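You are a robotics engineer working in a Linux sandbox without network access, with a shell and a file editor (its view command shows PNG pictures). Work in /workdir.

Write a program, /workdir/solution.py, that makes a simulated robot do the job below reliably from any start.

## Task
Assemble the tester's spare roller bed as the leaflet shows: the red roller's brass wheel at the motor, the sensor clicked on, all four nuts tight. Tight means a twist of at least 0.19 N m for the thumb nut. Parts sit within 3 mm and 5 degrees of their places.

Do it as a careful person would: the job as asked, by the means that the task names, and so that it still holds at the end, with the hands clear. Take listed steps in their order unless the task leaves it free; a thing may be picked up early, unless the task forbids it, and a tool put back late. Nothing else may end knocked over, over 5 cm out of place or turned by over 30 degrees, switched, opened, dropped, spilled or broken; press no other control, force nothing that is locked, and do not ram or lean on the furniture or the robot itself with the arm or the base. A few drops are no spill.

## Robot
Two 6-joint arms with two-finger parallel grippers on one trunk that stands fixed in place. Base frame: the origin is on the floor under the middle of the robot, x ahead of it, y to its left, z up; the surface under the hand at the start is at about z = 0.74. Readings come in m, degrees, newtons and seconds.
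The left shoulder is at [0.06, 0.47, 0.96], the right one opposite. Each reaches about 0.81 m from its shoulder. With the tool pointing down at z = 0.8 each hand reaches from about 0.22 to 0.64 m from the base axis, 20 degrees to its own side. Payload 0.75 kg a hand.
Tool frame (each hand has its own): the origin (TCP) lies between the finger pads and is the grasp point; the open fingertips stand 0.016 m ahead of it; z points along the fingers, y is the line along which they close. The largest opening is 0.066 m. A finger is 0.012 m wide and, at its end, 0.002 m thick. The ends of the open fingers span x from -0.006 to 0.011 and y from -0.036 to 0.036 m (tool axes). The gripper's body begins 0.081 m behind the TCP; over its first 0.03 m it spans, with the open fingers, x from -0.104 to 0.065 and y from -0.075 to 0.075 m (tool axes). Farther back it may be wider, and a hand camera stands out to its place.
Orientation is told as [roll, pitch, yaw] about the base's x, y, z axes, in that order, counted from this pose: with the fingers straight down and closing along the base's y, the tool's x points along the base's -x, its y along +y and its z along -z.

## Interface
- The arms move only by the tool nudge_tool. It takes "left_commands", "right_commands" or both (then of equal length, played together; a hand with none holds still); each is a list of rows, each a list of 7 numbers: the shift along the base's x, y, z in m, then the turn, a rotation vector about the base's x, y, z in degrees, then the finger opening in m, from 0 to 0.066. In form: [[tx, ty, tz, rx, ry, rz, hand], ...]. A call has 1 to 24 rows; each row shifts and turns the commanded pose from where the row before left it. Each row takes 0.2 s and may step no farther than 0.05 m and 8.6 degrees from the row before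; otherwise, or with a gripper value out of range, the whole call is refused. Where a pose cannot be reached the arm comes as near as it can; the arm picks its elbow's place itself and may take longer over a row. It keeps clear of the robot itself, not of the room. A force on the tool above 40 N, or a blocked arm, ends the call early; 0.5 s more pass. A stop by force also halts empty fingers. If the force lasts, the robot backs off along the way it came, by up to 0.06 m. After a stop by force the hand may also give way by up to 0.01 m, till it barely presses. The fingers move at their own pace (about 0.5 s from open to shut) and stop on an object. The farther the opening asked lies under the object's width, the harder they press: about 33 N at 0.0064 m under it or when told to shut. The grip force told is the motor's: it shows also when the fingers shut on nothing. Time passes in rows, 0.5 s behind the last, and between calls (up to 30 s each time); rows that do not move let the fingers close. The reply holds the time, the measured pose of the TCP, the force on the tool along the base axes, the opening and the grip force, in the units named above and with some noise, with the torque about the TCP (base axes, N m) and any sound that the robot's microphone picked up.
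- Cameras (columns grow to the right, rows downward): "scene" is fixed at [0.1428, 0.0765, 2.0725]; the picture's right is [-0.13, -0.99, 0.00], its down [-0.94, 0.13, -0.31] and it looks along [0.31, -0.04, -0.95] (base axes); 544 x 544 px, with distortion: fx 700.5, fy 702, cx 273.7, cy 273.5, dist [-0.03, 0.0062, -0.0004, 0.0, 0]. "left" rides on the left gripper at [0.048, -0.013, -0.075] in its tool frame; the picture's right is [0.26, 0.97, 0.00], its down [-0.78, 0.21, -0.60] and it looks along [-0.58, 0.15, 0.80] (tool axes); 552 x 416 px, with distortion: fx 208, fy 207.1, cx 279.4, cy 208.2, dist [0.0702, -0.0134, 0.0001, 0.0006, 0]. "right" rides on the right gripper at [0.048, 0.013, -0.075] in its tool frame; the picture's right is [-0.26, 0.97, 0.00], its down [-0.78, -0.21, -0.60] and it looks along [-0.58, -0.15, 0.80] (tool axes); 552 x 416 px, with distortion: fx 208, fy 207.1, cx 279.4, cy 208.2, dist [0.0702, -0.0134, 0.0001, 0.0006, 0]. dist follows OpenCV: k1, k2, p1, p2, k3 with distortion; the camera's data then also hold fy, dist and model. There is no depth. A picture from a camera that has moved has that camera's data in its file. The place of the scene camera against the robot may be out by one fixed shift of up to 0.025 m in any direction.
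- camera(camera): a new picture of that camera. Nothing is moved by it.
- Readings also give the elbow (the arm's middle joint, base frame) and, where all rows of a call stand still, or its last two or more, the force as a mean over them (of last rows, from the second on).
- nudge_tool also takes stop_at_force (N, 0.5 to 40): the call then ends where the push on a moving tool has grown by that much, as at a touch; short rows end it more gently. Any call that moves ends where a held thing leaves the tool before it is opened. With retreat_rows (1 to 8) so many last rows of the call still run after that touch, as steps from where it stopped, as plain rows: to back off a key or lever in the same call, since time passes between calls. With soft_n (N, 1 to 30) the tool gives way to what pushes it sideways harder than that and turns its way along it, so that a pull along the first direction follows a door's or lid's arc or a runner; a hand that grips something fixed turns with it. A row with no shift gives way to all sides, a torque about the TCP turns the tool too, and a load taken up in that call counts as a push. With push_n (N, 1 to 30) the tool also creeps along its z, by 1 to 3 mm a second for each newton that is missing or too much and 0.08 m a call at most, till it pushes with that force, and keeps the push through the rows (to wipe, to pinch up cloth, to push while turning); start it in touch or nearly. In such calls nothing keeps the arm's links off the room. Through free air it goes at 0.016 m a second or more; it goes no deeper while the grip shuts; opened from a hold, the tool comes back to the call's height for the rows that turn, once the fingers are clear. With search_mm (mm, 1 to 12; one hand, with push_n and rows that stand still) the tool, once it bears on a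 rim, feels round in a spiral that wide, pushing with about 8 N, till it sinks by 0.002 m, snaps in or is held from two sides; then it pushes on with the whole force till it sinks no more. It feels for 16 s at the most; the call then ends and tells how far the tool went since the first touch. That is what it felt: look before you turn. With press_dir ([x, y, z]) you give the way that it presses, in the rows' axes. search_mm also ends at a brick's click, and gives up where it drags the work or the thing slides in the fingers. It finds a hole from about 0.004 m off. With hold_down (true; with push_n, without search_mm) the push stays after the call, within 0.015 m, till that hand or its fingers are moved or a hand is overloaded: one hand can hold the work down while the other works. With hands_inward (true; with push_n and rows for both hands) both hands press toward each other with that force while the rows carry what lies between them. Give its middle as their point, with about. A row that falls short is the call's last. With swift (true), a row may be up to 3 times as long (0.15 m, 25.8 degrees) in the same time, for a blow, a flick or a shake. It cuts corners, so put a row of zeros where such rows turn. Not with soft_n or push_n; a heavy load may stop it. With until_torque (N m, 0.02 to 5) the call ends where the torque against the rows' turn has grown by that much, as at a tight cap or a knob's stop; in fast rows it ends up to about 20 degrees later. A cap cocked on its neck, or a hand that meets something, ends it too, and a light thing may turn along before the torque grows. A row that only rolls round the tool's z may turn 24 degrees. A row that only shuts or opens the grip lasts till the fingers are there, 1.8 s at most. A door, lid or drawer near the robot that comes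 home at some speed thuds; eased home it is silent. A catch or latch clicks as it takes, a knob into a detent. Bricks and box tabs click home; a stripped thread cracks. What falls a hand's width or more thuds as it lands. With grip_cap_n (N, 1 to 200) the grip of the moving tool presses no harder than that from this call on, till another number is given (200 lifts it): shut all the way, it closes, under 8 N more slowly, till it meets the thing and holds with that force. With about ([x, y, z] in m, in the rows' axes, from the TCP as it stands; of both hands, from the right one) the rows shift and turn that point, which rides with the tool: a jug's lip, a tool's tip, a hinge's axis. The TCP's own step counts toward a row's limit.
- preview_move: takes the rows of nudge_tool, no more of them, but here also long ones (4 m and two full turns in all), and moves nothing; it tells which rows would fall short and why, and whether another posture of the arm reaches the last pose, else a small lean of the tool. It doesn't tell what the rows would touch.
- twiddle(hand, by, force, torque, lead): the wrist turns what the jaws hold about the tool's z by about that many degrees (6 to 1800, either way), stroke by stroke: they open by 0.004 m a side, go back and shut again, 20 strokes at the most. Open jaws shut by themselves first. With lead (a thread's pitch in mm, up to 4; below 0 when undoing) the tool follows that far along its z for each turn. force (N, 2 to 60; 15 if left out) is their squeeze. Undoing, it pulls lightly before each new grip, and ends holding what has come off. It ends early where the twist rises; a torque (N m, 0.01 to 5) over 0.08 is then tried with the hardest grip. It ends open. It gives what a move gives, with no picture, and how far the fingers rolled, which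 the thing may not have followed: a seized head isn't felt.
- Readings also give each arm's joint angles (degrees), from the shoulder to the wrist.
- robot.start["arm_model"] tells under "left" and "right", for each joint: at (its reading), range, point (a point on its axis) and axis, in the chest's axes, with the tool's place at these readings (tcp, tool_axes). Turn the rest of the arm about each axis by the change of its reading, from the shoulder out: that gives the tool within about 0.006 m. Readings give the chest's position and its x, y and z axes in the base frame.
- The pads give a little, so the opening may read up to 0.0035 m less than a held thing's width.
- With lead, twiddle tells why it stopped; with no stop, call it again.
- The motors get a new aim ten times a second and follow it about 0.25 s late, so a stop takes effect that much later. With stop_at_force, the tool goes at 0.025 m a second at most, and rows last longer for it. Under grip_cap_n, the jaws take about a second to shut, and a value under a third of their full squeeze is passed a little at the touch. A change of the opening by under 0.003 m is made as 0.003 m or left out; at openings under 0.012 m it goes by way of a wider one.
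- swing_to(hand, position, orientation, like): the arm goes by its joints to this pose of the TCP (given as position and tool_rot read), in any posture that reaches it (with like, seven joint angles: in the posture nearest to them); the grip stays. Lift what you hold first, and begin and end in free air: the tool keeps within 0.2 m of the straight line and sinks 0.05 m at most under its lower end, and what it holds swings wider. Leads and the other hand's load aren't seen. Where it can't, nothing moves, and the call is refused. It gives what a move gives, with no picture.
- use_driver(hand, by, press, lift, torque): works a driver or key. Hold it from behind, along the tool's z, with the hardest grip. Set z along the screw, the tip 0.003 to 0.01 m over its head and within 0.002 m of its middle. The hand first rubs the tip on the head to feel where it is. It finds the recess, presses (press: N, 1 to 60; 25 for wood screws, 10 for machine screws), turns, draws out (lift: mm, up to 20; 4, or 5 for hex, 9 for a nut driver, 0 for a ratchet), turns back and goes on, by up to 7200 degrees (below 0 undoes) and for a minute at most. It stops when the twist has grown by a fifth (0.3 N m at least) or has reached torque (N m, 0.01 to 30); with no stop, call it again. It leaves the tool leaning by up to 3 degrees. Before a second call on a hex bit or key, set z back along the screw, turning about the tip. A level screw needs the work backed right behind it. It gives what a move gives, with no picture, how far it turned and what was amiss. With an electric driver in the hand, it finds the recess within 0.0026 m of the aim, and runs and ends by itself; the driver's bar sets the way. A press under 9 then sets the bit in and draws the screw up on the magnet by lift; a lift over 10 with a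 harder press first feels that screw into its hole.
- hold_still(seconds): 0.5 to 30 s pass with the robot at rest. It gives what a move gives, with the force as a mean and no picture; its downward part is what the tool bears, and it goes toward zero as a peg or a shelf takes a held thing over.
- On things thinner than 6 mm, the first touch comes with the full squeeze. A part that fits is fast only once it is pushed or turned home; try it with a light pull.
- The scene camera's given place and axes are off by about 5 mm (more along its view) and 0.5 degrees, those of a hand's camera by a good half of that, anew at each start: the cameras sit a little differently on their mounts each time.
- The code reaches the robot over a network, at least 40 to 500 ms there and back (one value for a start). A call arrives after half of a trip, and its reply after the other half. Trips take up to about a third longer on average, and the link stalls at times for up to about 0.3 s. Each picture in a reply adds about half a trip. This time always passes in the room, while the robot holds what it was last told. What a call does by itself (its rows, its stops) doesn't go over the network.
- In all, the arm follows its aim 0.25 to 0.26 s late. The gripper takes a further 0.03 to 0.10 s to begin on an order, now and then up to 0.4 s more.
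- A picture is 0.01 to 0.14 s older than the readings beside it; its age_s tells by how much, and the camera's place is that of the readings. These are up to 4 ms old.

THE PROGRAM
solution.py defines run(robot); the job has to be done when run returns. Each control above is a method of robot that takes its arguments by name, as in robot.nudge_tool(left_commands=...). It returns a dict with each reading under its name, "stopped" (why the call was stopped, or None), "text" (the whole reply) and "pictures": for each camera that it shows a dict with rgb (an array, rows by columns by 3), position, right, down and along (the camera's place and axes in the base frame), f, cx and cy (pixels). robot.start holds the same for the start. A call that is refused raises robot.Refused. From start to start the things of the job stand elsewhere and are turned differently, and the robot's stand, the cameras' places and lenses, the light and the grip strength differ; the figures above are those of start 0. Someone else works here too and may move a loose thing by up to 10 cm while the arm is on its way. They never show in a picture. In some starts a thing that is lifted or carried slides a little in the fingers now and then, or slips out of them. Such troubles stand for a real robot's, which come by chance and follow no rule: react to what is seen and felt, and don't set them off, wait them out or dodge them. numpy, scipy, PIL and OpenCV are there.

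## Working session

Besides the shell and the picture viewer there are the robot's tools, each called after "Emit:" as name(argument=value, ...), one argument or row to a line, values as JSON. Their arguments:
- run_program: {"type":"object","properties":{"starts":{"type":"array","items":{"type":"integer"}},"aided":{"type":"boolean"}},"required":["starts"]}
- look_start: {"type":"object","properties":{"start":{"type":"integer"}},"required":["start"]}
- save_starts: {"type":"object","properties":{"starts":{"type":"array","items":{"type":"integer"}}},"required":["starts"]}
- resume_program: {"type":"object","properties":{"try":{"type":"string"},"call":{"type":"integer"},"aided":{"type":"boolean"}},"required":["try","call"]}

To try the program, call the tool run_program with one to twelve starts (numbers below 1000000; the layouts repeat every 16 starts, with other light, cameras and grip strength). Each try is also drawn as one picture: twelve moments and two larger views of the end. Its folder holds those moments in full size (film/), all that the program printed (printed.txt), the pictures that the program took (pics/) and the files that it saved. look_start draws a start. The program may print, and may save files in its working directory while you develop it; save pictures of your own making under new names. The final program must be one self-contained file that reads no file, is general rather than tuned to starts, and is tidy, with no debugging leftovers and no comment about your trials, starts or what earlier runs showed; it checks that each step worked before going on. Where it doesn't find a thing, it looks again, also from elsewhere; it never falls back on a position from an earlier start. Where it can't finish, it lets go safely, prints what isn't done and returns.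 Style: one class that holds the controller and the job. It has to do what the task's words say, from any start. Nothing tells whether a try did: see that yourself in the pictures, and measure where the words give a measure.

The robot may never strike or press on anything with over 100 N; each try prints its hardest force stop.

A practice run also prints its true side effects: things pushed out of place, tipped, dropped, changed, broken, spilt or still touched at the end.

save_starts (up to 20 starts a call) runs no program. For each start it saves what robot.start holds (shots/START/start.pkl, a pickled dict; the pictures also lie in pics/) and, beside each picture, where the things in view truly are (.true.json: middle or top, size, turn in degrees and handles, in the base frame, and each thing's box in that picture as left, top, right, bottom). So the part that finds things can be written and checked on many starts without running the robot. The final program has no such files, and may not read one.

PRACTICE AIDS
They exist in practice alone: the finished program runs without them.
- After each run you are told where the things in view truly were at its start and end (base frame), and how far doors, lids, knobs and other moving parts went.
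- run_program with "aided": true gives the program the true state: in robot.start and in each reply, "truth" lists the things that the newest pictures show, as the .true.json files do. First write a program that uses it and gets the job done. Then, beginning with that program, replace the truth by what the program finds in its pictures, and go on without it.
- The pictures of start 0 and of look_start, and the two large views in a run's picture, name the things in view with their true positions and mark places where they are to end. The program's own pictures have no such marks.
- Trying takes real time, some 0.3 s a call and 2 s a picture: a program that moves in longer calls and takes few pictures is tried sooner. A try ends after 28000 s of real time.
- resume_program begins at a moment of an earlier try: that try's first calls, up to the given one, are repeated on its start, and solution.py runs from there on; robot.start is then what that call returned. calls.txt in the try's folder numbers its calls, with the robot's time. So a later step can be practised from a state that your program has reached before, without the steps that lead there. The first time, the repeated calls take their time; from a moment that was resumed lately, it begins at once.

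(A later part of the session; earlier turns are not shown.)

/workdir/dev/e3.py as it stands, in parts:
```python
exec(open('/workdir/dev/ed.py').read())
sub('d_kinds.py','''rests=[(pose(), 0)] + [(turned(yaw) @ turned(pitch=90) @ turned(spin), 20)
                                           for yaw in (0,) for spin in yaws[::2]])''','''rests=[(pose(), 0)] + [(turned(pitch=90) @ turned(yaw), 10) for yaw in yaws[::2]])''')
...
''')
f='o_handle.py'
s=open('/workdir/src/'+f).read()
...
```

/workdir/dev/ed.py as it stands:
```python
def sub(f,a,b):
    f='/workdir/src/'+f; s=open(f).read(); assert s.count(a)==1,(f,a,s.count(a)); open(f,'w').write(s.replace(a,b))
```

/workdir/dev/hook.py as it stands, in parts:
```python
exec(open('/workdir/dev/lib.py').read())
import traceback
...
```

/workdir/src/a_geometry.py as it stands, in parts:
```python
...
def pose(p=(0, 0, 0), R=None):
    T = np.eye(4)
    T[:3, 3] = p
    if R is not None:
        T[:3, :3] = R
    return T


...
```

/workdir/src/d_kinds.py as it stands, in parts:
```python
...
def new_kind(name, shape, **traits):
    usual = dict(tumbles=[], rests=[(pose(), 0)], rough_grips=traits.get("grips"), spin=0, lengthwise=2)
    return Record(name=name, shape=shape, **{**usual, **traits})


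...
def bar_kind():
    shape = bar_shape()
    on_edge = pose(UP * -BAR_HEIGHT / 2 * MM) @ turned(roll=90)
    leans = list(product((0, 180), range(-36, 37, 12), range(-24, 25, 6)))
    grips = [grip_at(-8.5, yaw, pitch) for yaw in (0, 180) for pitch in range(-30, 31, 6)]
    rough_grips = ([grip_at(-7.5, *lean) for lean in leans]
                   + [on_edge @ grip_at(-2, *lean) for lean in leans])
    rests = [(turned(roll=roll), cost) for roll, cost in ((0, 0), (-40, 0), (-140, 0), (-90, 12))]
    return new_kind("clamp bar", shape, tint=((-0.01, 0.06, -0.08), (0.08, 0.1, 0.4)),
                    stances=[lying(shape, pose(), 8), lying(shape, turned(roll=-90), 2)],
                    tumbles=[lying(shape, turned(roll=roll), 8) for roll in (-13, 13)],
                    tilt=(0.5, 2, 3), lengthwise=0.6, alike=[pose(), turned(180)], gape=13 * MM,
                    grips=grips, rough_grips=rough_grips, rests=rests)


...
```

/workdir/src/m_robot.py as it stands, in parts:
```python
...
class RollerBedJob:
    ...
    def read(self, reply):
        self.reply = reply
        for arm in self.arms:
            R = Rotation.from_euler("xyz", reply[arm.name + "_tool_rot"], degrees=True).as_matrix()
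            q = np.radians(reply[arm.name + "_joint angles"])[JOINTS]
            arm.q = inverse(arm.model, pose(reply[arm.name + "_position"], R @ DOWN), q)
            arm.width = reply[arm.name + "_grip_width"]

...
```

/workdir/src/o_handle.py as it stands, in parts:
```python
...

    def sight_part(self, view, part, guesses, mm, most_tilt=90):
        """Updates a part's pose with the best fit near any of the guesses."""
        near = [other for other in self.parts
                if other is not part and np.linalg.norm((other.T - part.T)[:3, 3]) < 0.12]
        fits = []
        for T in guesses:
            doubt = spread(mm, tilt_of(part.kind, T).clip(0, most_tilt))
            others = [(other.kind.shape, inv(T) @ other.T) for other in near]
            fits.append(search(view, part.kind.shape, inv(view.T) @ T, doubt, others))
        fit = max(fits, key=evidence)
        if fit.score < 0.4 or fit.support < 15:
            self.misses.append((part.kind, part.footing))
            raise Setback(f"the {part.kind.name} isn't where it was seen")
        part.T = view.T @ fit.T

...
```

```bash
cd /workdir; cat dev/ed.py; cat > /tmp/e1.py <<'E'
import sys; sys.path.insert(0,'/workdir/dev')
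from ed import sub
sub('o_handle.py','''    def sight_part(self, view, part, guesses, mm, most_tilt=90):
        """Updates a part's pose with the best fit near any of the guesses."""
''','''    def sight_part(self, view, part, guesses, mm, most_tilt=90):
        """Updates a part's pose with the best fit near any of the guesses, which begin with its stances."""
''')
sub('o_handle.py','''        fit = max(fits, key=evidence)
        if fit.score < 0.4 or fit.support < 15:
''','''        weights = np.where(np.arange(len(fits)) < len(part.kind.stances), 1, part.kind.tumble_weight)
        fit = fits[np.argmax(weights * list(map(evidence, fits)))]
        if fit.score < 0.35 or fit.support < 15:
''')
sub('d_kinds.py','''    usual = dict(tumbles=[], rests=[(pose(), 0)], rough_grips=traits.get("grips"), spin=0, lengthwise=2)
''','''    usual = dict(tumbles=[], tumble_weight=0.8, rests=[(pose(), 0)], rough_grips=traits.get("grips"),
                 spin=0, lengthwise=2)
''')
sub('d_kinds.py','''for roll in (-13, 13)],
''','''for roll in (-13, 13)], tumble_weight=0.52,
''')
E
python3 /tmp/e1.py; cat dev/sb.sh; echo "exec(open('/workdir/dev/hook.py').read())" > solution.py; cd /tmp/w; python3 -c "exec(open('/workdir/dev/hook.py').read()); print('ok')"
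```

```text
def sub(f,a,b):
    f='/workdir/src/'+f; s=open(f).read(); assert s.count(a)==1,(f,a,s.count(a)); open(f,'w').write(s.replace(a,b))
#!/bin/bash
# usage: sb.sh 037 : setbacks, stops and failed tries of each start
for d in /workdir/runs/$1_start*; do echo "== $(basename $d) $(tail -1 $d/log.txt)"; awk '/====/{cur=$4" "$5} /SETBACK|STOPPED|REFUSED|TEXT|(lower|seated|fast) -> False/{if($0!~/heard: snap/){$0=$0; print cur": "$0}}' $d/log.txt | sed 's/hand out of reach, approached as far as the arm can//; s/(the readings are.*)//; s/ lean.*//; s/  */ /g; s/SETBACK in //; s/; the commanded pose[^[]*/ /' | cut -c1-${W:-150} | head -${H:-12}; done
ok
```

Emit:
run_program(
  starts=[65,68,71,75,74,76,77,78,79,69,73,67],
  aided=true,
)

```text
start 65: the program ran to its end; ended at 1307 s after 739 calls; force stops 0; side effects: none; picture: runs/040_start65/film.png
truly, at the start (base frame, m): roller bed frame middle [0.515, -0.01, 0.77], turned -171.0 degrees; drive roller middle [0.529, 0.25, 0.759], turned -77.0 degrees; idle roller middle [0.5, 0.342, 0.759], turned -77.0 degrees; idle roller middle [0.511, 0.295, 0.759], turned -77.0 degrees; idle roller middle [0.533, 0.202, 0.759], turned -77.0 degrees; clamp bar middle [0.53, -0.285, 0.758], turned -90.0 degrees; clamp bar middle [0.58, -0.285, 0.758], turned -90.0 degrees; speed sensor middle [0.455, -0.385, 0.756], turned -90.0 degrees; thumb nut middle [0.465, -0.183, 0.751], turned 90.0 degrees; thumb nut middle [0.443, -0.235, 0.751], turned 90.0 degrees; thumb nut middle [0.465, -0.287, 0.751], turned 90.0 degrees; thumb nut middle [0.392, -0.339, 0.747], turned 19.0 degrees; clamp tray middle [0.51, -0.285, 0.746], turned -90.0 degrees; roller tray middle [0.517, 0.271, 0.748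], turned -77.0 degrees; roller bed leaflet middle [0.793, -0.106, 0.873], turned -92.0 degrees
truly, at the end (base frame, m): roller bed frame middle [0.364, -0.028, 0.77], turned 180.0 degrees; drive roller middle [0.431, -0.018, 0.772], turned 180.0 degrees; idle roller middle [0.332, -0.01, 0.772], turned 180.0 degrees; idle roller middle [0.298, -0.01, 0.772], turned 180.0 degrees; idle roller middle [0.397, -0.011, 0.772], turned 180.0 degrees; clamp bar middle [0.365, -0.07, 0.786], turned 180.0 degrees; clamp bar middle [0.366, 0.052, 0.786], turned 180.0 degrees; speed sensor middle [0.364, -0.01, 0.765], turned 0.0 degrees; thumb nut middle [0.462, -0.071, 0.799], turned 143.0 degrees; thumb nut middle [0.267, 0.052, 0.799], turned 171.0 degrees; thumb nut middle [0.266, -0.07, 0.799], turned 166.0 degrees; thumb nut middle [0.463, 0.051, 0.799], turned 113.0 degrees; playmat middle [0.486, 0.512, 0.76], its own corners [[0.415, 0.606, 0.745], [0.433, 0.428, 0.746], [0.558, 0.417, 0.778], [0.546, 0.606, 0.745]], 29% lying open; mat tray middle [0.485, 0.515, 0.757], turned -90.0 degrees; red plug middle [0.295, 0.732, 0.746], turned 0.0 degrees; yellow plug middle [0.195, 0.727, 0.746], turned 0.0 degrees
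The roller bed is assembled.

start 68: the program ran to its end; ended at 1402 s after 677 calls; force stops 0; side effects: none; picture: runs/040_start68/film.png
truly, at the start (base frame, m): roller bed frame middle [0.573, 0.027, 0.77], turned 5.0 degrees; drive roller middle [0.568, 0.295, 0.759], turned -87.0 degrees; idle roller middle [0.556, 0.39, 0.759], turned -87.0 degrees; idle roller middle [0.558, 0.342, 0.759], turned -87.0 degrees; idle roller middle [0.562, 0.247, 0.759], turned -87.0 degrees; clamp bar middle [0.522, -0.264, 0.758], turned -89.0 degrees; clamp bar middle [0.625, -0.26, 0.756], turned -112.0 degrees; speed sensor middle [0.348, -0.315, 0.752], turned -136.0 degrees; thumb nut middle [0.465, -0.133, 0.751], turned 90.0 degrees; thumb nut middle [0.443, -0.185, 0.751], turned 90.0 degrees; thumb nut middle [0.451, -0.226, 0.751], turned 167.0 degrees; thumb nut middle [0.353, -0.232, 0.747], turned -62.0 degrees; clamp tray middle [0.51, -0.235, 0.746], turned -90.0 degrees
truly, at the end (base frame, m): roller bed frame middle [0.362, 0.013, 0.77], turned 0.0 degrees; drive roller middle [0.295, 0.001, 0.772], turned 0.0 degrees; idle roller middle [0.428, -0.006, 0.772], turned 180.0 degrees; idle roller middle [0.329, -0.005, 0.772], turned 180.0 degrees; idle roller middle [0.395, -0.007, 0.772], turned 180.0 degrees; clamp bar middle [0.363, 0.056, 0.786], turned 180.0 degrees; clamp bar middle [0.362, -0.067, 0.786], turned 0.0 degrees; speed sensor middle [0.362, -0.006, 0.765], turned 0.0 degrees; thumb nut middle [0.46, 0.055, 0.799], turned 165.0 degrees; thumb nut middle [0.46, -0.067, 0.799], turned 138.0 degrees; thumb nut middle [0.264, 0.056, 0.799], turned -150.0 degrees; thumb nut middle [0.264, -0.066, 0.799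], turned -9.0 degrees; playmat middle [0.486, 0.562, 0.76], its own corners [[0.415, 0.656, 0.745], [0.433, 0.478, 0.746], [0.558, 0.467, 0.778], [0.546, 0.656, 0.745]], 29% lying open; mat tray middle [0.485, 0.565, 0.757], turned -90.0 degrees; red plug middle [0.295, 0.782, 0.746], turned 0.0 degrees; roller tray middle [0.559, 0.317, 0.748], turned -87.0 degrees
The roller bed is assembled.

start 71: the program ran to its end; ended at 1040 s after 533 calls; force stops 0; side effects: none; picture: runs/040_start71/film.png
truly, at the start (base frame, m): roller bed frame middle [0.591, 0.05, 0.77], turned -102.0 degrees; drive roller middle [0.559, 0.309, 0.759], turned -90.0 degrees; idle roller middle [0.551, 0.405, 0.759], turned -90.0 degrees; idle roller middle [0.551, 0.357, 0.759], turned -90.0 degrees; idle roller middle [0.552, 0.261, 0.759], turned -90.0 degrees; clamp bar middle [0.58, -0.235, 0.758], turned -90.0 degrees; clamp bar middle [0.642, -0.3, 0.758], turned -99.0 degrees; speed sensor middle [0.505, -0.335, 0.756], turned -90.0 degrees; thumb nut middle [0.515, -0.133, 0.751], turned 90.0 degrees; thumb nut middle [0.493, -0.185, 0.751], turned 90.0 degrees; thumb nut middle [0.372, -0.249, 0.747], turned 130.0 degrees; thumb nut middle [0.31, -0.261, 0.747], turned 9.0 degrees; clamp tray middle [0.56, -0.235, 0.746], turned -90.0 degrees; roller tray middle [0.551, 0.332, 0.748], turned -90.0 degrees
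truly, at the end (base frame, m): roller bed frame middle [0.357, 0.007, 0.77], turned -89.0 degrees; drive roller middle [0.559, 0.309, 0.759], turned -90.0 degrees; idle roller middle [0.551, 0.405, 0.759], turned -90.0 degrees; idle roller middle [0.551, 0.357, 0.759], turned -90.0 degrees; idle roller middle [0.552, 0.261, 0.759], turned -90.0 degrees; clamp bar middle [0.577, -0.238, 0.758], turned -88.0 degrees; clamp bar middle [0.641, -0.302, 0.758], turned -97.0 degrees; speed sensor middle [0.486, -0.299, 0.756], turned -29.0 degrees; thumb nut middle [0.509, -0.139, 0.751], turned 92.0 degrees; thumb nut middle [0.489, -0.192, 0.751], turned 92.0 degrees; thumb nut middle [0.372, -0.249, 0.747], turned 130.0 degrees; thumb nut middle [0.31, -0.261, 0.747], turned 9.0 degrees; playmat middle [0.536, 0.562, 0.76], its own corners [[0.465, 0.656, 0.745], [0.483, 0.478, 0.746], [0.608, 0.467, 0.778], [0.596, 0.656, 0.745]], 29% lying open; mat tray middle [0.535, 0.565, 0.757], turned -90.0 degrees; roller tray middle [0.551, 0.332, 0.748], turned -90.0 degrees; clamp tray middle [0.558, -0.239, 0.746], turned -88.0 degrees
Stopped: the frame isn't where it was seen. Not done: sensor, red roller, idle roller, idle roller, idle roller, clamp bar, clamp bar, thumb nut, thumb nut, thumb nut, thumb nut

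start 75: the program ran to its end; ended at 1219 s after 591 calls; force stops 0; side effects: none; picture: runs/040_start75/film.png
truly, at the start (base frame, m): roller bed frame middle [0.5, 0.011, 0.77], turned -91.0 degrees; drive roller middle [0.502, 0.25, 0.759], turned -82.0 degrees; idle roller middle [0.482, 0.344, 0.759], turned -82.0 degrees; idle roller middle [0.488, 0.296, 0.759], turned -82.0 degrees; idle roller middle [0.501, 0.201, 0.759], turned -82.0 degrees; clamp bar middle [0.519, -0.244, 0.758], turned -85.0 degrees; clamp bar middle [0.58, -0.285, 0.758], turned -90.0 degrees; speed sensor middle [0.433, -0.389, 0.756], turned -76.0 degrees; thumb nut middle [0.465, -0.183, 0.751], turned 90.0 degrees; thumb nut middle [0.443, -0.235, 0.751], turned 90.0 degrees; thumb nut middle [0.316, -0.271, 0.747], turned 150.0 degrees; thumb nut middle [0.341, -0.337, 0.747], turned 58.0 degrees; roller tray middle [0.492, 0.271, 0.748], turned -82.0 degrees; clamp tray middle [0.51, -0.285, 0.746], turned -90.0 degrees; playmat middle [0.486, 0.512, 0.76], its own corners [[0.415, 0.606, 0.745], [0.433, 0.428, 0.746], [0.558, 0.417, 0.778], [0.546, 0.606, 0.745]], 29% lying open; mat tray middle [0.485, 0.515, 0.757], turned -90.0 degrees
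truly, at the end (base frame, m): roller bed frame middle [0.348, -0.001, 0.77], turned -90.0 degrees; drive roller middle [0.337, 0.066, 0.772], turned -90.0 degrees; idle roller middle [0.329, 0.032, 0.772], turned -90.0 degrees; idle roller middle [0.33, -0.033, 0.772], turned -90.0 degrees; idle roller middle [0.329, -0.067, 0.772], turned -90.0 degrees; clamp bar middle [0.391, -0.001, 0.786], turned -90.0 degrees; clamp bar middle [0.268, -0.001, 0.786], turned -90.0 degrees; speed sensor middle [0.329, -0.001, 0.765], turned -89.0 degrees; thumb nut middle [0.39, -0.099, 0.799], turned 145.0 degrees; thumb nut middle [0.268, -0.098, 0.799], turned 165.0 degrees; thumb nut middle [0.269, 0.098, 0.799], turned -135.0 degrees; thumb nut middle [0.391, 0.097, 0.799], turned 170.0 degrees; playmat middle [0.486, 0.512, 0.76], its own corners [[0.415, 0.606, 0.745], [0.433, 0.428, 0.746], [0.558, 0.417, 0.778], [0.546, 0.606, 0.745]], 29% lying open; mat tray middle [0.485, 0.515, 0.757], turned -90.0 degrees; red plug middle [0.295, 0.732, 0.746], turned 0.0 degrees; yellow plug middle [0.195, 0.727, 0.746], turned 0.0 degrees
The roller bed is assembled.

start 74: the program ran to its end; ended at 1551 s after 758 calls; force stops 0; side effects: none; picture: runs/040_start74/film.png
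truly, at the start (base frame, m): roller bed frame middle [0.576, -0.051, 0.77], turned 17.0 degrees; drive roller middle [0.546, 0.184, 0.759], turned -93.0 degrees; idle roller middle [0.542, 0.28, 0.759], turned -93.0 degrees; idle roller middle [0.54, 0.232, 0.759], turned -93.0 degrees; idle roller middle [0.535, 0.136, 0.759], turned -93.0 degrees; clamp bar middle [0.577, -0.447, 0.758], turned -88.0 degrees; clamp bar middle [0.67, -0.345, 0.757], turned -72.0 degrees; speed sensor middle [0.375, -0.423, 0.752], turned 63.0 degrees; thumb nut middle [0.515, -0.233, 0.751], turned 90.0 degrees; thumb nut middle [0.493, -0.285, 0.751], turned 90.0 degrees; thumb nut middle [0.436, -0.352, 0.747], turned -28.0 degrees; thumb nut middle [0.471, -0.412, 0.751], turned 68.0 degrees; roller tray middle [0.539, 0.207, 0.748], turned -93.0 degrees; clamp tray middle [0.56, -0.335, 0.746], turned -90.0 degrees
truly, at the end (base frame, m): roller bed frame middle [0.344, -0.016, 0.77], turned -4.0 degrees; drive roller middle [0.277, -0.023, 0.772], turned -4.0 degrees; idle roller middle [0.41, -0.04, 0.772], turned 176.0 degrees; idle roller middle [0.31, -0.032, 0.772], turned 176.0 degrees; idle roller middle [0.375, -0.036, 0.772], turned 176.0 degrees; clamp bar middle [0.346, 0.027, 0.786], turned -4.0 degrees; clamp bar middle [0.339, -0.095, 0.786], turned -4.0 degrees; speed sensor middle [0.343, -0.034, 0.765], turned 176.0 degrees; thumb nut middle [0.249, 0.033, 0.799], turned 175.0 degrees; thumb nut middle [0.437, -0.101, 0.799], turned 145.0 degrees; thumb nut middle [0.241, -0.088, 0.799], turned 85.0 degrees; thumb nut middle [0.445, 0.02, 0.799], turned -15.0 degrees; yellow plug middle [0.245, 0.678, 0.746], turned 0.0 degrees; red plug middle [0.345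, 0.683, 0.746], turned 0.0 degrees; playmat middle [0.536, 0.462, 0.76], its own corners [[0.465, 0.556, 0.745], [0.482, 0.379, 0.746], [0.608, 0.367, 0.778], [0.596, 0.556, 0.745]], 29% lying open; mat tray middle [0.535, 0.465, 0.757], turned -90.0 degrees
The roller bed is assembled.

start 76: the program ran to its end; ended at 1287 s after 705 calls; force stops 0; side effects: none; picture: runs/040_start76/film.png
truly, at the start (base frame, m): roller bed frame middle [0.537, 0.038, 0.77], turned 10.0 degrees; drive roller middle [0.561, 0.272, 0.759], turned -93.0 degrees; idle roller middle [0.559, 0.368, 0.759], turned -93.0 degrees; idle roller middle [0.556, 0.321, 0.759], turned -93.0 degrees; idle roller middle [0.551, 0.225, 0.759], turned -93.0 degrees; clamp bar middle [0.517, -0.296, 0.758], turned -75.0 degrees; clamp bar middle [0.633, -0.231, 0.746], turned 87.0 degrees; speed sensor middle [0.307, -0.311, 0.752], turned 171.0 degrees; thumb nut middle [0.465, -0.133, 0.751], turned 90.0 degrees; thumb nut middle [0.443, -0.185, 0.751], turned 90.0 degrees; thumb nut middle [0.309, -0.236, 0.747], turned 48.0 degrees; thumb nut middle [0.362, -0.24, 0.747], turned 172.0 degrees; clamp tray middle [0.51, -0.235, 0.746], turned -90.0 degrees; roller tray middle [0.555, 0.296, 0.748], turned -93.0 degrees; playmat middle [0.486, 0.562, 0.76], its own corners [[0.415, 0.656, 0.745], [0.433, 0.478, 0.746], [0.558, 0.467, 0.778], [0.546, 0.656, 0.745]], 29% lying open; roller bed leaflet middle [0.795, 0.124, 0.873], turned -91.0 degrees
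truly, at the end (base frame, m): roller bed frame middle [0.367, 0.011, 0.77], turned 0.0 degrees; drive roller middle [0.3, 0.002, 0.772], turned 0.0 degrees; idle roller middle [0.4, -0.008, 0.772], turned 180.0 degrees; idle roller middle [0.334, -0.009, 0.772], turned 180.0 degrees; idle roller middle [0.434, -0.008, 0.772], turned 180.0 degrees; clamp bar middle [0.368, 0.054, 0.786], turned 180.0 degrees; clamp bar middle [0.367, -0.068, 0.786], turned 0.0 degrees; speed sensor middle [0.367, -0.008, 0.765], turned 179.0 degrees; thumb nut middle [0.465, 0.053, 0.799], turned 121.0 degrees; thumb nut middle [0.465, -0.069, 0.799], turned 146.0 degrees; thumb nut middle [0.269, -0.068, 0.799], turned 83.0 degrees; thumb nut middle [0.269, 0.054, 0.799], turned -94.0 degrees; playmat middle [0.486, 0.562, 0.76], its own corners [[0.415, 0.656, 0.745], [0.433, 0.478, 0.746], [0.558, 0.467, 0.778], [0.546, 0.656, 0.745]], 29% lying open; mat tray middle [0.485, 0.565, 0.757], turned -90.0 degrees; red plug middle [0.295, 0.782, 0.746], turned 0.0 degrees; roller tray middle [0.555, 0.296, 0.748], turned -93.0 degrees
The roller bed is assembled.

start 77: the program ran to its end; ended at 1467 s after 709 calls; force stops 0; side effects: none; picture: runs/040_start77/film.png
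truly, at the start (base frame, m): roller bed frame middle [0.489, -0.004, 0.77], turned -94.0 degrees; drive roller middle [0.556, 0.26, 0.759], turned -89.0 degrees; idle roller middle [0.546, 0.356, 0.759], turned -89.0 degrees; idle roller middle [0.547, 0.308, 0.759], turned -89.0 degrees; idle roller middle [0.549, 0.212, 0.759], turned -89.0 degrees; clamp bar middle [0.415, -0.436, 0.748], turned 177.0 degrees; clamp bar middle [0.619, -0.367, 0.757], turned -125.0 degrees; speed sensor middle [0.475, -0.385, 0.756], turned -94.0 degrees; thumb nut middle [0.465, -0.183, 0.751], turned 90.0 degrees; thumb nut middle [0.443, -0.235, 0.751], turned 90.0 degrees; thumb nut middle [0.485, -0.323, 0.751], turned 10.0 degrees; thumb nut middle [0.443, -0.339, 0.751], turned 90.0 degrees; clamp tray middle [0.51, -0.285, 0.746], turned -90.0 degrees
truly, at the end (base frame, m): roller bed frame middle [0.351, -0.002, 0.77], turned -90.0 degrees; drive roller middle [0.339, 0.065, 0.772], turned -90.0 degrees; idle roller middle [0.333, 0.03, 0.772], turned -90.0 degrees; idle roller middle [0.333, -0.036, 0.772], turned -90.0 degrees; idle roller middle [0.333, -0.069, 0.772], turned -90.0 degrees; clamp bar middle [0.272, -0.002, 0.786], turned 90.0 degrees; clamp bar middle [0.393, -0.002, 0.786], turned -90.0 degrees; speed sensor middle [0.332, -0.002, 0.765], turned -91.0 degrees; thumb nut middle [0.393, -0.1, 0.799], turned 153.0 degrees; thumb nut middle [0.271, -0.1, 0.799], turned 161.0 degrees; thumb nut middle [0.393, 0.096, 0.799], turned 70.0 degrees; thumb nut middle [0.271, 0.096, 0.799], turned -176.0 degrees; playmat middle [0.486, 0.512, 0.76], its own corners [[0.415, 0.606, 0.745], [0.433, 0.428, 0.746], [0.558, 0.417, 0.778], [0.546, 0.606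, 0.745]], 29% lying open; mat tray middle [0.485, 0.515, 0.757], turned -90.0 degrees; red plug middle [0.295, 0.732, 0.746], turned 0.0 degrees; yellow plug middle [0.195, 0.727, 0.746], turned 0.0 degrees
The roller bed is assembled.

start 78: the program ran to its end; ended at 1451 s after 689 calls; force stops 0; side effects: none; picture: runs/040_start78/film.png
truly, at the start (base frame, m): roller bed frame middle [0.459, -0.05, 0.77], turned -7.0 degrees; drive roller middle [0.55, 0.204, 0.759], turned -80.0 degrees; idle roller middle [0.525, 0.297, 0.759], turned -80.0 degrees; idle roller middle [0.534, 0.25, 0.759], turned -80.0 degrees; idle roller middle [0.55, 0.156, 0.759], turned -80.0 degrees; clamp bar middle [0.527, -0.367, 0.758], turned 79.0 degrees; clamp bar middle [0.606, -0.388, 0.758], turned 78.0 degrees; speed sensor middle [0.455, -0.435, 0.756], turned -90.0 degrees; thumb nut middle [0.465, -0.233, 0.751], turned 90.0 degrees; thumb nut middle [0.443, -0.285, 0.751], turned 90.0 degrees; thumb nut middle [0.428, -0.328, 0.751], turned 90.0 degrees; thumb nut middle [0.386, -0.398, 0.747], turned 30.0 degrees; clamp tray middle [0.51, -0.335, 0.746], turned -90.0 degrees; roller tray middle [0.538, 0.225, 0.748], turned -80.0 degrees
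truly, at the end (base frame, m): roller bed frame middle [0.354, -0.005, 0.77], turned -3.0 degrees; drive roller middle [0.287, -0.011, 0.772], turned -3.0 degrees; idle roller middle [0.386, -0.024, 0.772], turned 177.0 degrees; idle roller middle [0.42, -0.027, 0.772], turned 177.0 degrees; idle roller middle [0.32, -0.021, 0.772], turned 177.0 degrees; clamp bar middle [0.356, 0.038, 0.786], turned -3.0 degrees; clamp bar middle [0.349, -0.084, 0.786], turned -3.0 degrees; speed sensor middle [0.353, -0.023, 0.765], turned -3.0 degrees; thumb nut middle [0.448, -0.089, 0.799], turned 107.0 degrees; thumb nut middle [0.454, 0.033, 0.799], turned 122.0 degrees; thumb nut middle [0.258, 0.043, 0.799], turned 176.0 degrees; thumb nut middle [0.252, -0.079, 0.799], turned 139.0 degrees; playmat middle [0.486, 0.462, 0.76], its own corners [[0.415, 0.556, 0.745], [0.433, 0.378, 0.746], [0.558, 0.367, 0.778], [0.546, 0.556, 0.745]], 29% lying open; mat tray middle [0.485, 0.465, 0.757], turned -90.0 degrees; red plug middle [0.295, 0.682, 0.746], turned 0.0 degrees; yellow plug middle [0.195, 0.677, 0.746], turned 0.0 degrees
The roller bed is assembled.

start 79: the program ran to its end; ended at 1488 s after 749 calls; force stops 0; side effects: none; picture: runs/040_start79/film.png
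truly, at the start (base frame, m): roller bed frame middle [0.466, -0.052, 0.77], turned 86.0 degrees; drive roller middle [0.569, 0.203, 0.759], turned -98.0 degrees; idle roller middle [0.575, 0.299, 0.759], turned -98.0 degrees; idle roller middle [0.568, 0.251, 0.759], turned -98.0 degrees; idle roller middle [0.555, 0.156, 0.759], turned -98.0 degrees; clamp bar middle [0.58, -0.335, 0.758], turned -90.0 degrees; clamp bar middle [0.675, -0.229, 0.748], turned -92.0 degrees; speed sensor middle [0.525, -0.441, 0.756], turned 116.0 degrees; thumb nut middle [0.515, -0.233, 0.751], turned 90.0 degrees; thumb nut middle [0.493, -0.285, 0.751], turned 90.0 degrees; thumb nut middle [0.539, -0.323, 0.751], turned -146.0 degrees; thumb nut middle [0.357, -0.366, 0.747], turned 138.0 degrees; clamp tray middle [0.56, -0.335, 0.746], turned -90.0 degrees
truly, at the end (base frame, m): roller bed frame middle [0.306, -0.004, 0.77], turned 90.0 degrees; drive roller middle [0.316, -0.071, 0.772], turned 90.0 degrees; idle roller middle [0.325, 0.063, 0.772], turned -90.0 degrees; idle roller middle [0.324, -0.037, 0.772], turned -90.0 degrees; idle roller middle [0.325, 0.029, 0.772], turned -90.0 degrees; clamp bar middle [0.263, -0.005, 0.786], turned -90.0 degrees; clamp bar middle [0.385, -0.005, 0.786], turned -90.0 degrees; speed sensor middle [0.325, -0.004, 0.765], turned 91.0 degrees; thumb nut middle [0.386, -0.102, 0.799], turned 104.0 degrees; thumb nut middle [0.385, 0.094, 0.799], turned -171.0 degrees; thumb nut middle [0.264, -0.102, 0.799], turned -55.0 degrees; thumb nut middle [0.263, 0.094, 0.799], turned 129.0 degrees; yellow plug middle [0.245, 0.678, 0.746], turned 0.0 degrees; red plug middle [0.345, 0.683, 0.746], turned 0.0 degrees; playmat middle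 [0.536, 0.462, 0.76], its own corners [[0.465, 0.556, 0.745], [0.482, 0.379, 0.746], [0.608, 0.367, 0.778], [0.596, 0.556, 0.745]], 29% lying open; mat tray middle [0.535, 0.465, 0.757], turned -90.0 degrees
The roller bed is assembled.

start 69: the program ran to its end; ended at 1427 s after 794 calls; force stops 0; side effects: none; picture: runs/040_start69/film.png
truly, at the start (base frame, m): roller bed frame middle [0.417, 0.027, 0.77], turned 178.0 degrees; drive roller middle [0.554, 0.238, 0.759], turned -89.0 degrees; idle roller middle [0.545, 0.334, 0.759], turned -89.0 degrees; idle roller middle [0.546, 0.286, 0.759], turned -89.0 degrees; idle roller middle [0.547, 0.19, 0.759], turned -89.0 degrees; clamp bar middle [0.524, -0.264, 0.758], turned 97.0 degrees; clamp bar middle [0.58, -0.285, 0.758], turned -90.0 degrees; speed sensor middle [0.455, -0.385, 0.756], turned -90.0 degrees; thumb nut middle [0.465, -0.183, 0.751], turned 90.0 degrees; thumb nut middle [0.443, -0.235, 0.751], turned 90.0 degrees; thumb nut middle [0.448, -0.332, 0.751], turned -92.0 degrees; thumb nut middle [0.363, -0.344, 0.747], turned -167.0 degrees; clamp tray middle [0.51, -0.285, 0.746], turned -90.0 degrees; roller tray middle [0.546, 0.261, 0.748], turned -89.0 degrees; roller bed leaflet middle [0.794, -0.107, 0.873], turned -89.0 degrees
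truly, at the end (base frame, m): roller bed frame middle [0.368, -0.006, 0.77], turned -174.0 degrees; drive roller middle [0.434, 0.011, 0.772], turned -174.0 degrees; idle roller middle [0.399, 0.016, 0.772], turned -174.0 degrees; idle roller middle [0.333, 0.01, 0.772], turned -174.0 degrees; idle roller middle [0.3, 0.005, 0.772], turned -174.0 degrees; clamp bar middle [0.373, -0.049, 0.786], turned 7.0 degrees; clamp bar middle [0.359, 0.073, 0.786], turned -174.0 degrees; speed sensor middle [0.366, 0.012, 0.765], turned 6.0 degrees; thumb nut middle [0.47, -0.038, 0.799], turned 160.0 degrees; thumb nut middle [0.457, 0.083, 0.799], turned -167.0 degrees; thumb nut middle [0.262, 0.062, 0.799], turned -7.0 degrees; thumb nut middle [0.275, -0.059, 0.799], turned -140.0 degrees; playmat middle [0.486, 0.512, 0.76], its own corners [[0.415, 0.606, 0.745], [0.433, 0.428, 0.746], [0.558, 0.417, 0.778], [0.546, 0.606, 0.745]], 29% lying open; mat tray middle [0.485, 0.515, 0.757], turned -90.0 degrees; red plug middle [0.295, 0.732, 0.746], turned 0.0 degrees; clamp tray middle [0.51, -0.285, 0.746], turned -90.0 degrees
The roller bed is assembled.

start 73: the program ran to its end; ended at 1315 s after 621 calls; force stops 0; side effects: none; picture: runs/040_start73/film.png
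truly, at the start (base frame, m): roller bed frame middle [0.572, -0.105, 0.77], turned -97.0 degrees; drive roller middle [0.522, 0.128, 0.759], turned -93.0 degrees; idle roller middle [0.518, 0.225, 0.759], turned -93.0 degrees; idle roller middle [0.516, 0.177, 0.759], turned -93.0 degrees; idle roller middle [0.512, 0.081, 0.759], turned -93.0 degrees; clamp bar middle [0.58, -0.385, 0.758], turned -90.0 degrees; clamp bar middle [0.654, -0.367, 0.755], turned 90.0 degrees; speed sensor middle [0.38, -0.456, 0.752], turned 153.0 degrees; thumb nut middle [0.515, -0.283, 0.751], turned 90.0 degrees; thumb nut middle [0.493, -0.335, 0.751], turned 90.0 degrees; thumb nut middle [0.437, -0.359, 0.747], turned -6.0 degrees; thumb nut middle [0.518, -0.485, 0.751], turned 159.0 degrees; roller tray middle [0.515, 0.152, 0.748], turned -93.0 degrees; clamp tray middle [0.56, -0.385, 0.746], turned -90.0 degrees
truly, at the end (base frame, m): roller bed frame middle [0.345, -0.078, 0.77], turned -91.0 degrees; drive roller middle [0.337, -0.011, 0.772], turned -91.0 degrees; idle roller middle [0.329, -0.045, 0.772], turned -91.0 degrees; idle roller middle [0.327, -0.111, 0.772], turned -91.0 degrees; idle roller middle [0.326, -0.145, 0.772], turned -91.0 degrees; clamp bar middle [0.387, -0.079, 0.788], turned -91.0 degrees; clamp bar middle [0.267, -0.077, 0.786], turned -91.0 degrees; speed sensor middle [0.327, -0.078, 0.765], turned 89.0 degrees; thumb nut middle [0.264, -0.175, 0.799], turned 166.0 degrees; thumb nut middle [0.39, 0.019, 0.8], turned -113.0 degrees; thumb nut middle [0.268, 0.021, 0.799], turned 86.0 degrees; thumb nut middle [0.386, -0.177, 0.803], turned 172.0 degrees; yellow plug middle [0.245, 0.627, 0.746], turned 0.0 degrees; red plug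 middle [0.345, 0.632, 0.746], turned 0.0 degrees; playmat middle [0.536, 0.412, 0.76], its own corners [[0.465, 0.506, 0.745], [0.483, 0.328, 0.746], [0.608, 0.317, 0.778], [0.596, 0.506, 0.745]], 29% lying open; mat tray middle [0.535, 0.415, 0.757], turned -90.0 degrees
The roller bed is assembled.

start 67: the program ran to its end; ended at 1211 s after 687 calls; force stops 0; side effects: none; picture: runs/040_start67/film.png
truly, at the start (base frame, m): roller bed frame middle [0.502, 0.001, 0.77], turned -78.0 degrees; drive roller middle [0.564, 0.252, 0.759], turned -96.0 degrees; idle roller middle [0.567, 0.349, 0.759], turned -96.0 degrees; idle roller middle [0.562, 0.301, 0.759], turned -96.0 degrees; idle roller middle [0.551, 0.206, 0.759], turned -96.0 degrees; clamp bar middle [0.58, -0.285, 0.758], turned -90.0 degrees; clamp bar middle [0.659, -0.161, 0.758], turned -98.0 degrees; speed sensor middle [0.505, -0.385, 0.756], turned -90.0 degrees; thumb nut middle [0.515, -0.183, 0.751], turned 90.0 degrees; thumb nut middle [0.493, -0.235, 0.751], turned 90.0 degrees; thumb nut middle [0.335, -0.296, 0.747], turned -155.0 degrees; thumb nut middle [0.437, -0.327, 0.747], turned 3.0 degrees; clamp tray middle [0.56, -0.285, 0.746], turned -90.0 degrees; roller tray middle [0.559, 0.276, 0.748], turned -96.0 degrees
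truly, at the end (base frame, m): roller bed frame middle [0.355, -0.004, 0.77], turned -90.0 degrees; drive roller middle [0.344, 0.063, 0.772], turned -90.0 degrees; idle roller middle [0.337, -0.071, 0.772], turned -90.0 degrees; idle roller middle [0.337, -0.038, 0.772], turned -90.0 degrees; idle roller middle [0.336, 0.028, 0.772], turned -90.0 degrees; clamp bar middle [0.397, -0.005, 0.786], turned -90.0 degrees; clamp bar middle [0.276, -0.005, 0.786], turned 90.0 degrees; speed sensor middle [0.337, -0.004, 0.765], turned -90.0 degrees; thumb nut middle [0.398, -0.102, 0.799], turned 146.0 degrees; thumb nut middle [0.276, -0.103, 0.799], turned 160.0 degrees; thumb nut middle [0.397, 0.094, 0.799], turned -147.0 degrees; thumb nut middle [0.275, 0.093, 0.799], turned 135.0 degrees; playmat middle [0.536, 0.512, 0.76], its own corners [[0.465, 0.606, 0.745], [0.483, 0.428, 0.746], [0.608, 0.417, 0.778], [0.596, 0.606, 0.745]], 29% lying open; mat tray middle [0.535, 0.515, 0.757], turned -90.0 degrees; yellow plug middle [0.245, 0.727, 0.746], turned 0.0 degrees; red plug middle [0.345, 0.732, 0.746], turned 0.0 degrees
The roller bed is assembled.
```

```bash
cd /workdir; H=14 dev/sb.sh 040
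```

```text
== 040_start65 END t1306 real 2332 cpu 104
sensor [0.: 68 lower -> False [ 1.18 0.22 6.31 0.59 -0.36 0.28]
== 040_start67 END t1211 real 2266 cpu 103
== 040_start68 END t1402 real 2522 cpu 100
== 040_start69 END t1427 real 2619 cpu 119
t50 : 40 STOPPED stopped in row 4 (right hand): the held thing left the tool ['persist', 'bring_frame_near', 'pull_frame', 'send']
idle roller: 171 lower -> False [-0.26 -1.84 4.91 -0.28 -0.22 0.42]
clamp bar: 281 lower -> False [ 1.93 1.75 8.85 0.86 -0.86 0.13]
clamp bar: 285 lower -> False [ 1.87 2.52 8.76 0.74 -0.7 0.39]
thumb nut: 664 sight_part : the thumb nut isn't where it was seen
== 040_start71 END t1040 real 1630 cpu 197
 : 16 calibrate : a place is out of reach
 : 43 calibrate : a place is out of reach
 : 68 calibrate : the frame isn't where it was seen
 : 91 calibrate : the frame isn't where it was seen
 : 114 calibrate : the frame isn't where it was seen
 : 137 calibrate : the frame isn't where it was seen
 : 160 calibrate : the frame isn't where it was seen
 : 183 calibrate : the frame isn't where it was seen
sensor [0.: 267 aim_at : the frame isn't where it was seen
sensor [0.: 303 aim_at : the frame isn't where it was seen
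sensor [0.: 339 aim_at : the frame isn't where it was seen
sensor [0.: 366 sight_part : the sensor isn't where it was seen
sensor [0.: 396 sight_held : the sensor doesn't sit in the hand as it should
sensor [0.: 430 aim_at : the frame isn't where it was seen
== 040_start73 END t1315 real 2186 cpu 98
== 040_start74 END t1550 real 2809 cpu 110
== 040_start75 END t1218 real 2078 cpu 103
== 040_start76 END t1287 real 2298 cpu 126
clamp bar: 193 lower -> False [ 0.83 2.49 9.3 0.78 -0.43 -0.17]
clamp bar: 200 lower -> False [ 0.81 1.7 8.96 0.44 -0.38 0.08]
clamp bar: 208 lower -> False [ 0.95 3.5 9.77 1.03 -0.46 0.31]
clamp bar: 217 lower -> False [ 2.2 1.19 4.55 0.76 -0.34 -0.07]
thumb nut: 289 sight_part : the thumb nut isn't where it was seen
== 040_start77 END t1467 real 2507 cpu 147
clamp bar: 248 fetch : the clamp bar can't be gripped so that it fits
== 040_start78 END t1450 real 2596 cpu 111
thumb nut: 471 sight_part : the thumb nut isn't where it was seen
== 040_start79 END t1487 real 2597 cpu 161
clamp bar: 204 hover : the clamp bar is out of reach
clamp bar: 209 hover : the clamp bar is out of reach
clamp bar: 215 hover : the clamp bar is out of reach
clamp bar: 229 hover : the clamp bar is out of reach
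thumb nut: 314 STOPPED stopped in row 6 (right hand): the held thing left the tool ['fetch', 'pick', 'move', 'send']
thumb nut: 316 move : stopped in row 6 (right hand): the held thing left the tool 
thumb nut: 514 STOPPED stopped in row 5 (right hand): the held thing left the tool ['fit_part', 'travel', 'move', 'send']
thumb nut: 516 move : stopped in row 5 (right hand): the held thing left the tool 
thumb nut: 630 TEXT the right wrist
thumb nut: 631 TEXT the right wrist
thumb nut: 632 TEXT the right wrist
thumb nut: 633 TEXT the right wrist
thumb nut: 634 TEXT the right wrist
```

```bash
cd /workdir; cut -c1-200 runs/040_start71/log.txt | head -120
```

```text
0 calibrate ====
2    fit0 fingers score 0.87 sup 107 [ 3.99 -1.36 -5.1  -0.04 -0.13 -0.03]
4    fit1 fingers score 0.94 sup 116 [-2.07  2.49  1.55  0.08  0.01 -0.12]
15    fit2 frame score 0.53 sup 702 [-1524.74  1566.07   -14.78    -1.39     1.59   -58.15]
15   find_frame -> [ 2.43  1.12 -2.82]
16 SETBACK in calibrate : a place is out of reach
16 recover  t34
19    fit3 frame score 0.00 sup 0 [0. 0. 0. 0. 0. 0.]
21    fit4 frame score 0.27 sup 331 [ 29.32  -2.27 -80.93   2.3   -1.45  -1.02]
23    fit5 frame score 0.00 sup 0 [0. 0. 0. 0. 0. 0.]
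25    fit6 frame score 0.00 sup 0 [0. 0. 0. 0. 0. 0.]
27    fit7 frame score 0.53 sup 700 [-2.74 12.2  22.67 -0.06  0.71  0.24]
27   find_frame -> [ 2.47  1.04 -2.85]
29   spot_parts -> scene rler(540 333 1.48) iler(539 428 1.46) iler(540 380 1.42) iler(541 286 1.38)
29 calibrate ====
31    fit8 fingers score 0.92 sup 113 [ 3.98 -1.35 -5.1  -0.04 -0.15 -0.01]
33    fit9 fingers score 0.93 sup 115 [-2.07  2.53  1.55  0.08  0.   -0.08]
34    fit10 frame score 0.00 sup 0 [0. 0. 0. 0. 0. 0.]
36    fit11 frame score 0.23 sup 310 [ 24.94 -13.05 -66.98   1.63  -1.35  -0.06]
38    fit12 frame score 0.00 sup 0 [0. 0. 0. 0. 0. 0.]
40    fit13 frame score 0.00 sup 0 [0. 0. 0. 0. 0. 0.]
42    fit14 frame score 0.49 sup 650 [3.01 6.04 2.3  0.09 0.11 0.05]
42   find_frame -> [ 2.47  1.03 -2.85]
43 SETBACK in calibrate : a place is out of reach
43 recover  t86
46    fit15 frame score 0.00 sup 0 [0. 0. 0. 0. 0. 0.]
48    fit16 frame score 0.14 sup 192 [ 22.75  -9.94 -67.57   1.5   -1.32  -0.21]
48    fit17 frame score 0.62 sup 275 [11.51 -2.96 16.35 -0.54 -0.23 -0.46]
48   find_frame -> [ 0.59  0.05 -1.85]
50   spot_parts -> scene rler(540 333 1.47) iler(540 428 1.44) iler(540 380 1.43) iler(540 286 1.41)
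50 calibrate ====
52    fit18 fingers score 0.92 sup 113 [ 3.98 -1.35 -5.1  -0.03 -0.14 -0.01]
54    fit19 fingers score 0.93 sup 116 [-2.08  2.54  1.56  0.08 -0.   -0.06]
55    fit20 frame score 0.72 sup 297 [ -7.92 -29.94 -17.24  -0.39  -0.46   3.69]
55   find_frame -> [ 0.57  0.06 -1.81]
57    fit21 frame score 0.68 sup 860 [15.53 -0.91  2.22 -0.67 -2.62  2.6 ]
59    fit22 frame score 0.69 sup 731 [ 0.9   2.2   0.15  0.19 -0.17 -0.01]
61    fit23 frame score 0.68 sup 825 [-1.1  -1.36 -0.12 -0.02  0.01 -0.04]
64    fit24 frame score 0.29 sup 349 [ 5.37 -0.98 -8.64 -0.72 -0.21 -0.39]
66    fit25 frame score 0.28 sup 303 [ 2.42  1.74 -5.17 -0.36 -0.12 -0.48]
68    fit26 frame score 0.22 sup 267 [-3.96  0.94 -1.48  0.45 -0.02 -0.32]
68 SETBACK in calibrate : the frame isn't where it was seen
68 recover  t138
72    fit27 frame score 0.64 sup 283 [ 0.46  1.53 -1.23  0.06  0.04  0.59]
72   find_frame -> [ 0.57  0.06 -1.79]
73   spot_parts -> scene rler(559 307 1.44) iler(557 403 1.56) iler(560 259 1.39) iler(558 355 1.39)
73 calibrate ====
75    fit28 fingers score 0.90 sup 110 [ 3.97 -1.35 -5.1  -0.05 -0.14 -0.  ]
77    fit29 fingers score 0.95 sup 118 [-2.07  2.52  1.55  0.09  0.01 -0.09]
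78    fit30 frame score 0.64 sup 283 [ 0.34  0.93 -0.68  0.03  0.03  0.06]
78   find_frame -> [ 0.57  0.06 -1.79]
80    fit31 frame score 0.68 sup 880 [ 0.05 -0.01 -0.08 -0.02  0.02 -0.47]
82    fit32 frame score 0.70 sup 745 [ 0.84  0.74  0.06  0.09 -0.09 -0.15]
84    fit33 frame score 0.68 sup 795 [-0.56 -0.97 -0.05 -0.02  0.03 -0.12]
87    fit34 frame score 0.39 sup 470 [ 6.92  0.26 -8.64 -1.29 -0.05 -0.69]
89    fit35 frame score 0.29 sup 313 [ 3.17  2.8  -5.39 -0.29 -0.17 -0.69]
91    fit36 frame score 0.25 sup 305 [ 1.05 -0.13  2.88  0.02  0.09 -0.55]
91 SETBACK in calibrate : the frame isn't where it was seen
91 recover  t185
95    fit37 frame score 0.65 sup 285 [-0.28 -0.09  0.33  0.01 -0.    0.16]
95   find_frame -> [ 0.57  0.06 -1.79]
96   spot_parts -> scene rler(556 306 1.57) iler(555 354 1.50) iler(556 258 1.46) iler(559 402 1.38)
96 calibrate ====
98    fit38 fingers score 0.89 sup 109 [ 3.97 -1.35 -5.1  -0.03 -0.15  0.  ]
100    fit39 fingers score 0.95 sup 118 [-2.07  2.52  1.55  0.09  0.03 -0.09]
101    fit40 frame score 0.65 sup 289 [ 0.04  0.25 -0.06  0.01  0.02  0.04]
101   find_frame -> [ 0.57  0.06 -1.79]
103    fit41 frame score 0.68 sup 874 [ 0.04 -0.28 -0.3  -0.03  0.06 -0.18]
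105    fit42 frame score 0.69 sup 741 [ 0.77  0.64  0.07  0.04 -0.11 -0.11]
107    fit43 frame score 0.68 sup 798 [-0.69 -0.55 -0.16 -0.    0.08 -0.08]
110    fit44 frame score 0.37 sup 451 [ 6.68  1.49 -8.43 -1.15 -0.1  -0.78]
112    fit45 frame score 0.30 sup 331 [ 3.29  3.74 -5.58 -0.16 -0.15 -0.68]
114    fit46 frame score 0.25 sup 306 [-5.52  2.   -2.92 -0.32  0.26 -0.53]
114 SETBACK in calibrate : the frame isn't where it was seen
114 recover  t232
118    fit47 frame score 0.63 sup 300 [ 0.7   1.11 -0.88 -0.    0.06  0.19]
118   find_frame -> [ 0.57  0.06 -1.79]
119   spot_parts -> scene rler(556 305 1.46) iler(555 257 1.52) iler(559 401 1.41) iler(559 353 1.36)
119 calibrate ====
121    fit48 fingers score 0.89 sup 110 [ 3.97 -1.35 -5.1  -0.03 -0.15 -0.  ]
123    fit49 fingers score 0.94 sup 117 [-2.07  2.53  1.55  0.09  0.02 -0.08]
124    fit50 frame score 0.64 sup 302 [ 0.42  0.74 -0.58 -0.01  0.03  0.04]
124   find_frame -> [ 0.57  0.06 -1.79]
126    fit51 frame score 0.68 sup 864 [-0.37 -0.67 -0.01 -0.04  0.01 -0.16]
128    fit52 frame score 0.69 sup 742 [ 0.65  0.6  -0.04  0.05 -0.08 -0.11]
130    fit53 frame score 0.68 sup 787 [-0.41 -0.36 -0.1   0.    0.06 -0.11]
133    fit54 frame score 0.37 sup 453 [ 6.56  1.96 -8.5  -1.03 -0.11 -0.77]
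135    fit55 frame score 0.28 sup 294 [ 0.56  4.12 -5.23 -0.1  -0.23 -0.65]
137    fit56 frame score 0.30 sup 378 [ 7.82  0.84  3.33  0.05 -0.03 -0.63]
137 SETBACK in calibrate : the frame isn't where it was seen
137 recover  t277
141    fit57 frame score 0.64 sup 295 [ 0.3   0.52 -0.4   0.02  0.03  0.11]
141   find_frame -> [ 0.57  0.06 -1.79]
142   spot_parts -> scene rler(557 305 1.45) iler(557 401 1.41) iler(557 353 1.41) iler(558 257 1.37)
142 calibrate ====
144    fit58 fingers score 0.90 sup 111 [ 3.98 -1.36 -5.1  -0.04 -0.14 -0.01]
146    fit59 fingers score 0.95 sup 118 [-2.07  2.52  1.55  0.09  0.01 -0.09]
147    fit60 frame score 0.63 sup 295 [ 0.21  0.35 -0.27  0.    0.02  0.03]
147   find_frame -> [ 0.57  0.06 -1.79]
149    fit61 frame score 0.68 sup 855 [-0.42 -0.34 -0.21 -0.06 -0.01 -0.08]
151    fit62 frame score 0.70 sup 754 [ 0.96  0.42  0.02  0.05 -0.12 -0.08]
153    fit63 frame score 0.68 sup 799 [-0.2  -0.1  -0.99  0.01  0.07 -0.09]
156    fit64 frame score 0.41 sup 498 [10.84 -0.56 -5.35 -0.82 -0.49 -1.06]
158    fit65 frame score 0.28 sup 313 [ 2.1   4.56 -5.51 -0.14 -0.15 -0.7 ]
160    fit66 frame score 0.31 sup 383 [ 8.45  0.16  2.89 -0.22  0.06 -0.53]
160 SETBACK in calibrate : the frame isn't where it was seen
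160 recover  t323
164    fit67 frame score 0.65 sup 284 [ 0.23  0.24 -0.21  0.    0.01  0.05]
164   find_frame -> [ 0.57  0.06 -1.79]
165   spot_parts -> scene rler(557 304 1.44) iler(557 353 1.40) iler(559 401 1.38) iler(558 257 1.34)
165 calibrate ====
167    fit68 fingers score 0.90 sup 110 [ 3.97 -1.35 -5.1  -0.04 -0.14 -0.01]
169    fit69 fingers score 0.94 sup 117 [-2.07  2.53  1.55  0.09  0.01 -0.08]
170    fit70 frame score 0.64 sup 282 [-0.03 -0.05  0.04 -0.   -0.   -0.01]
170   find_frame -> [ 0.57  0.06 -1.79]
172    fit71 frame score 0.68 sup 857 [ 0.04 -0.46 -0.2  -0.05  0.01 -0.04]
174    fit72 frame score 0.69 sup 748 [ 1.02  0.81  0.28  0.08 -0.12 -0.05]
176    fit73 frame score 0.69 sup 799 [-0.67 -0.49 -0.14 -0.03  0.06 -0.06]
179    fit74 frame score 0.37 sup 456 [10.31  2.07 -4.79 -0.84 -0.36 -0.85]
181    fit75 frame score 0.31 sup 344 [ 3.36  4.77 -5.39 -0.18 -0.15 -0.72]
```

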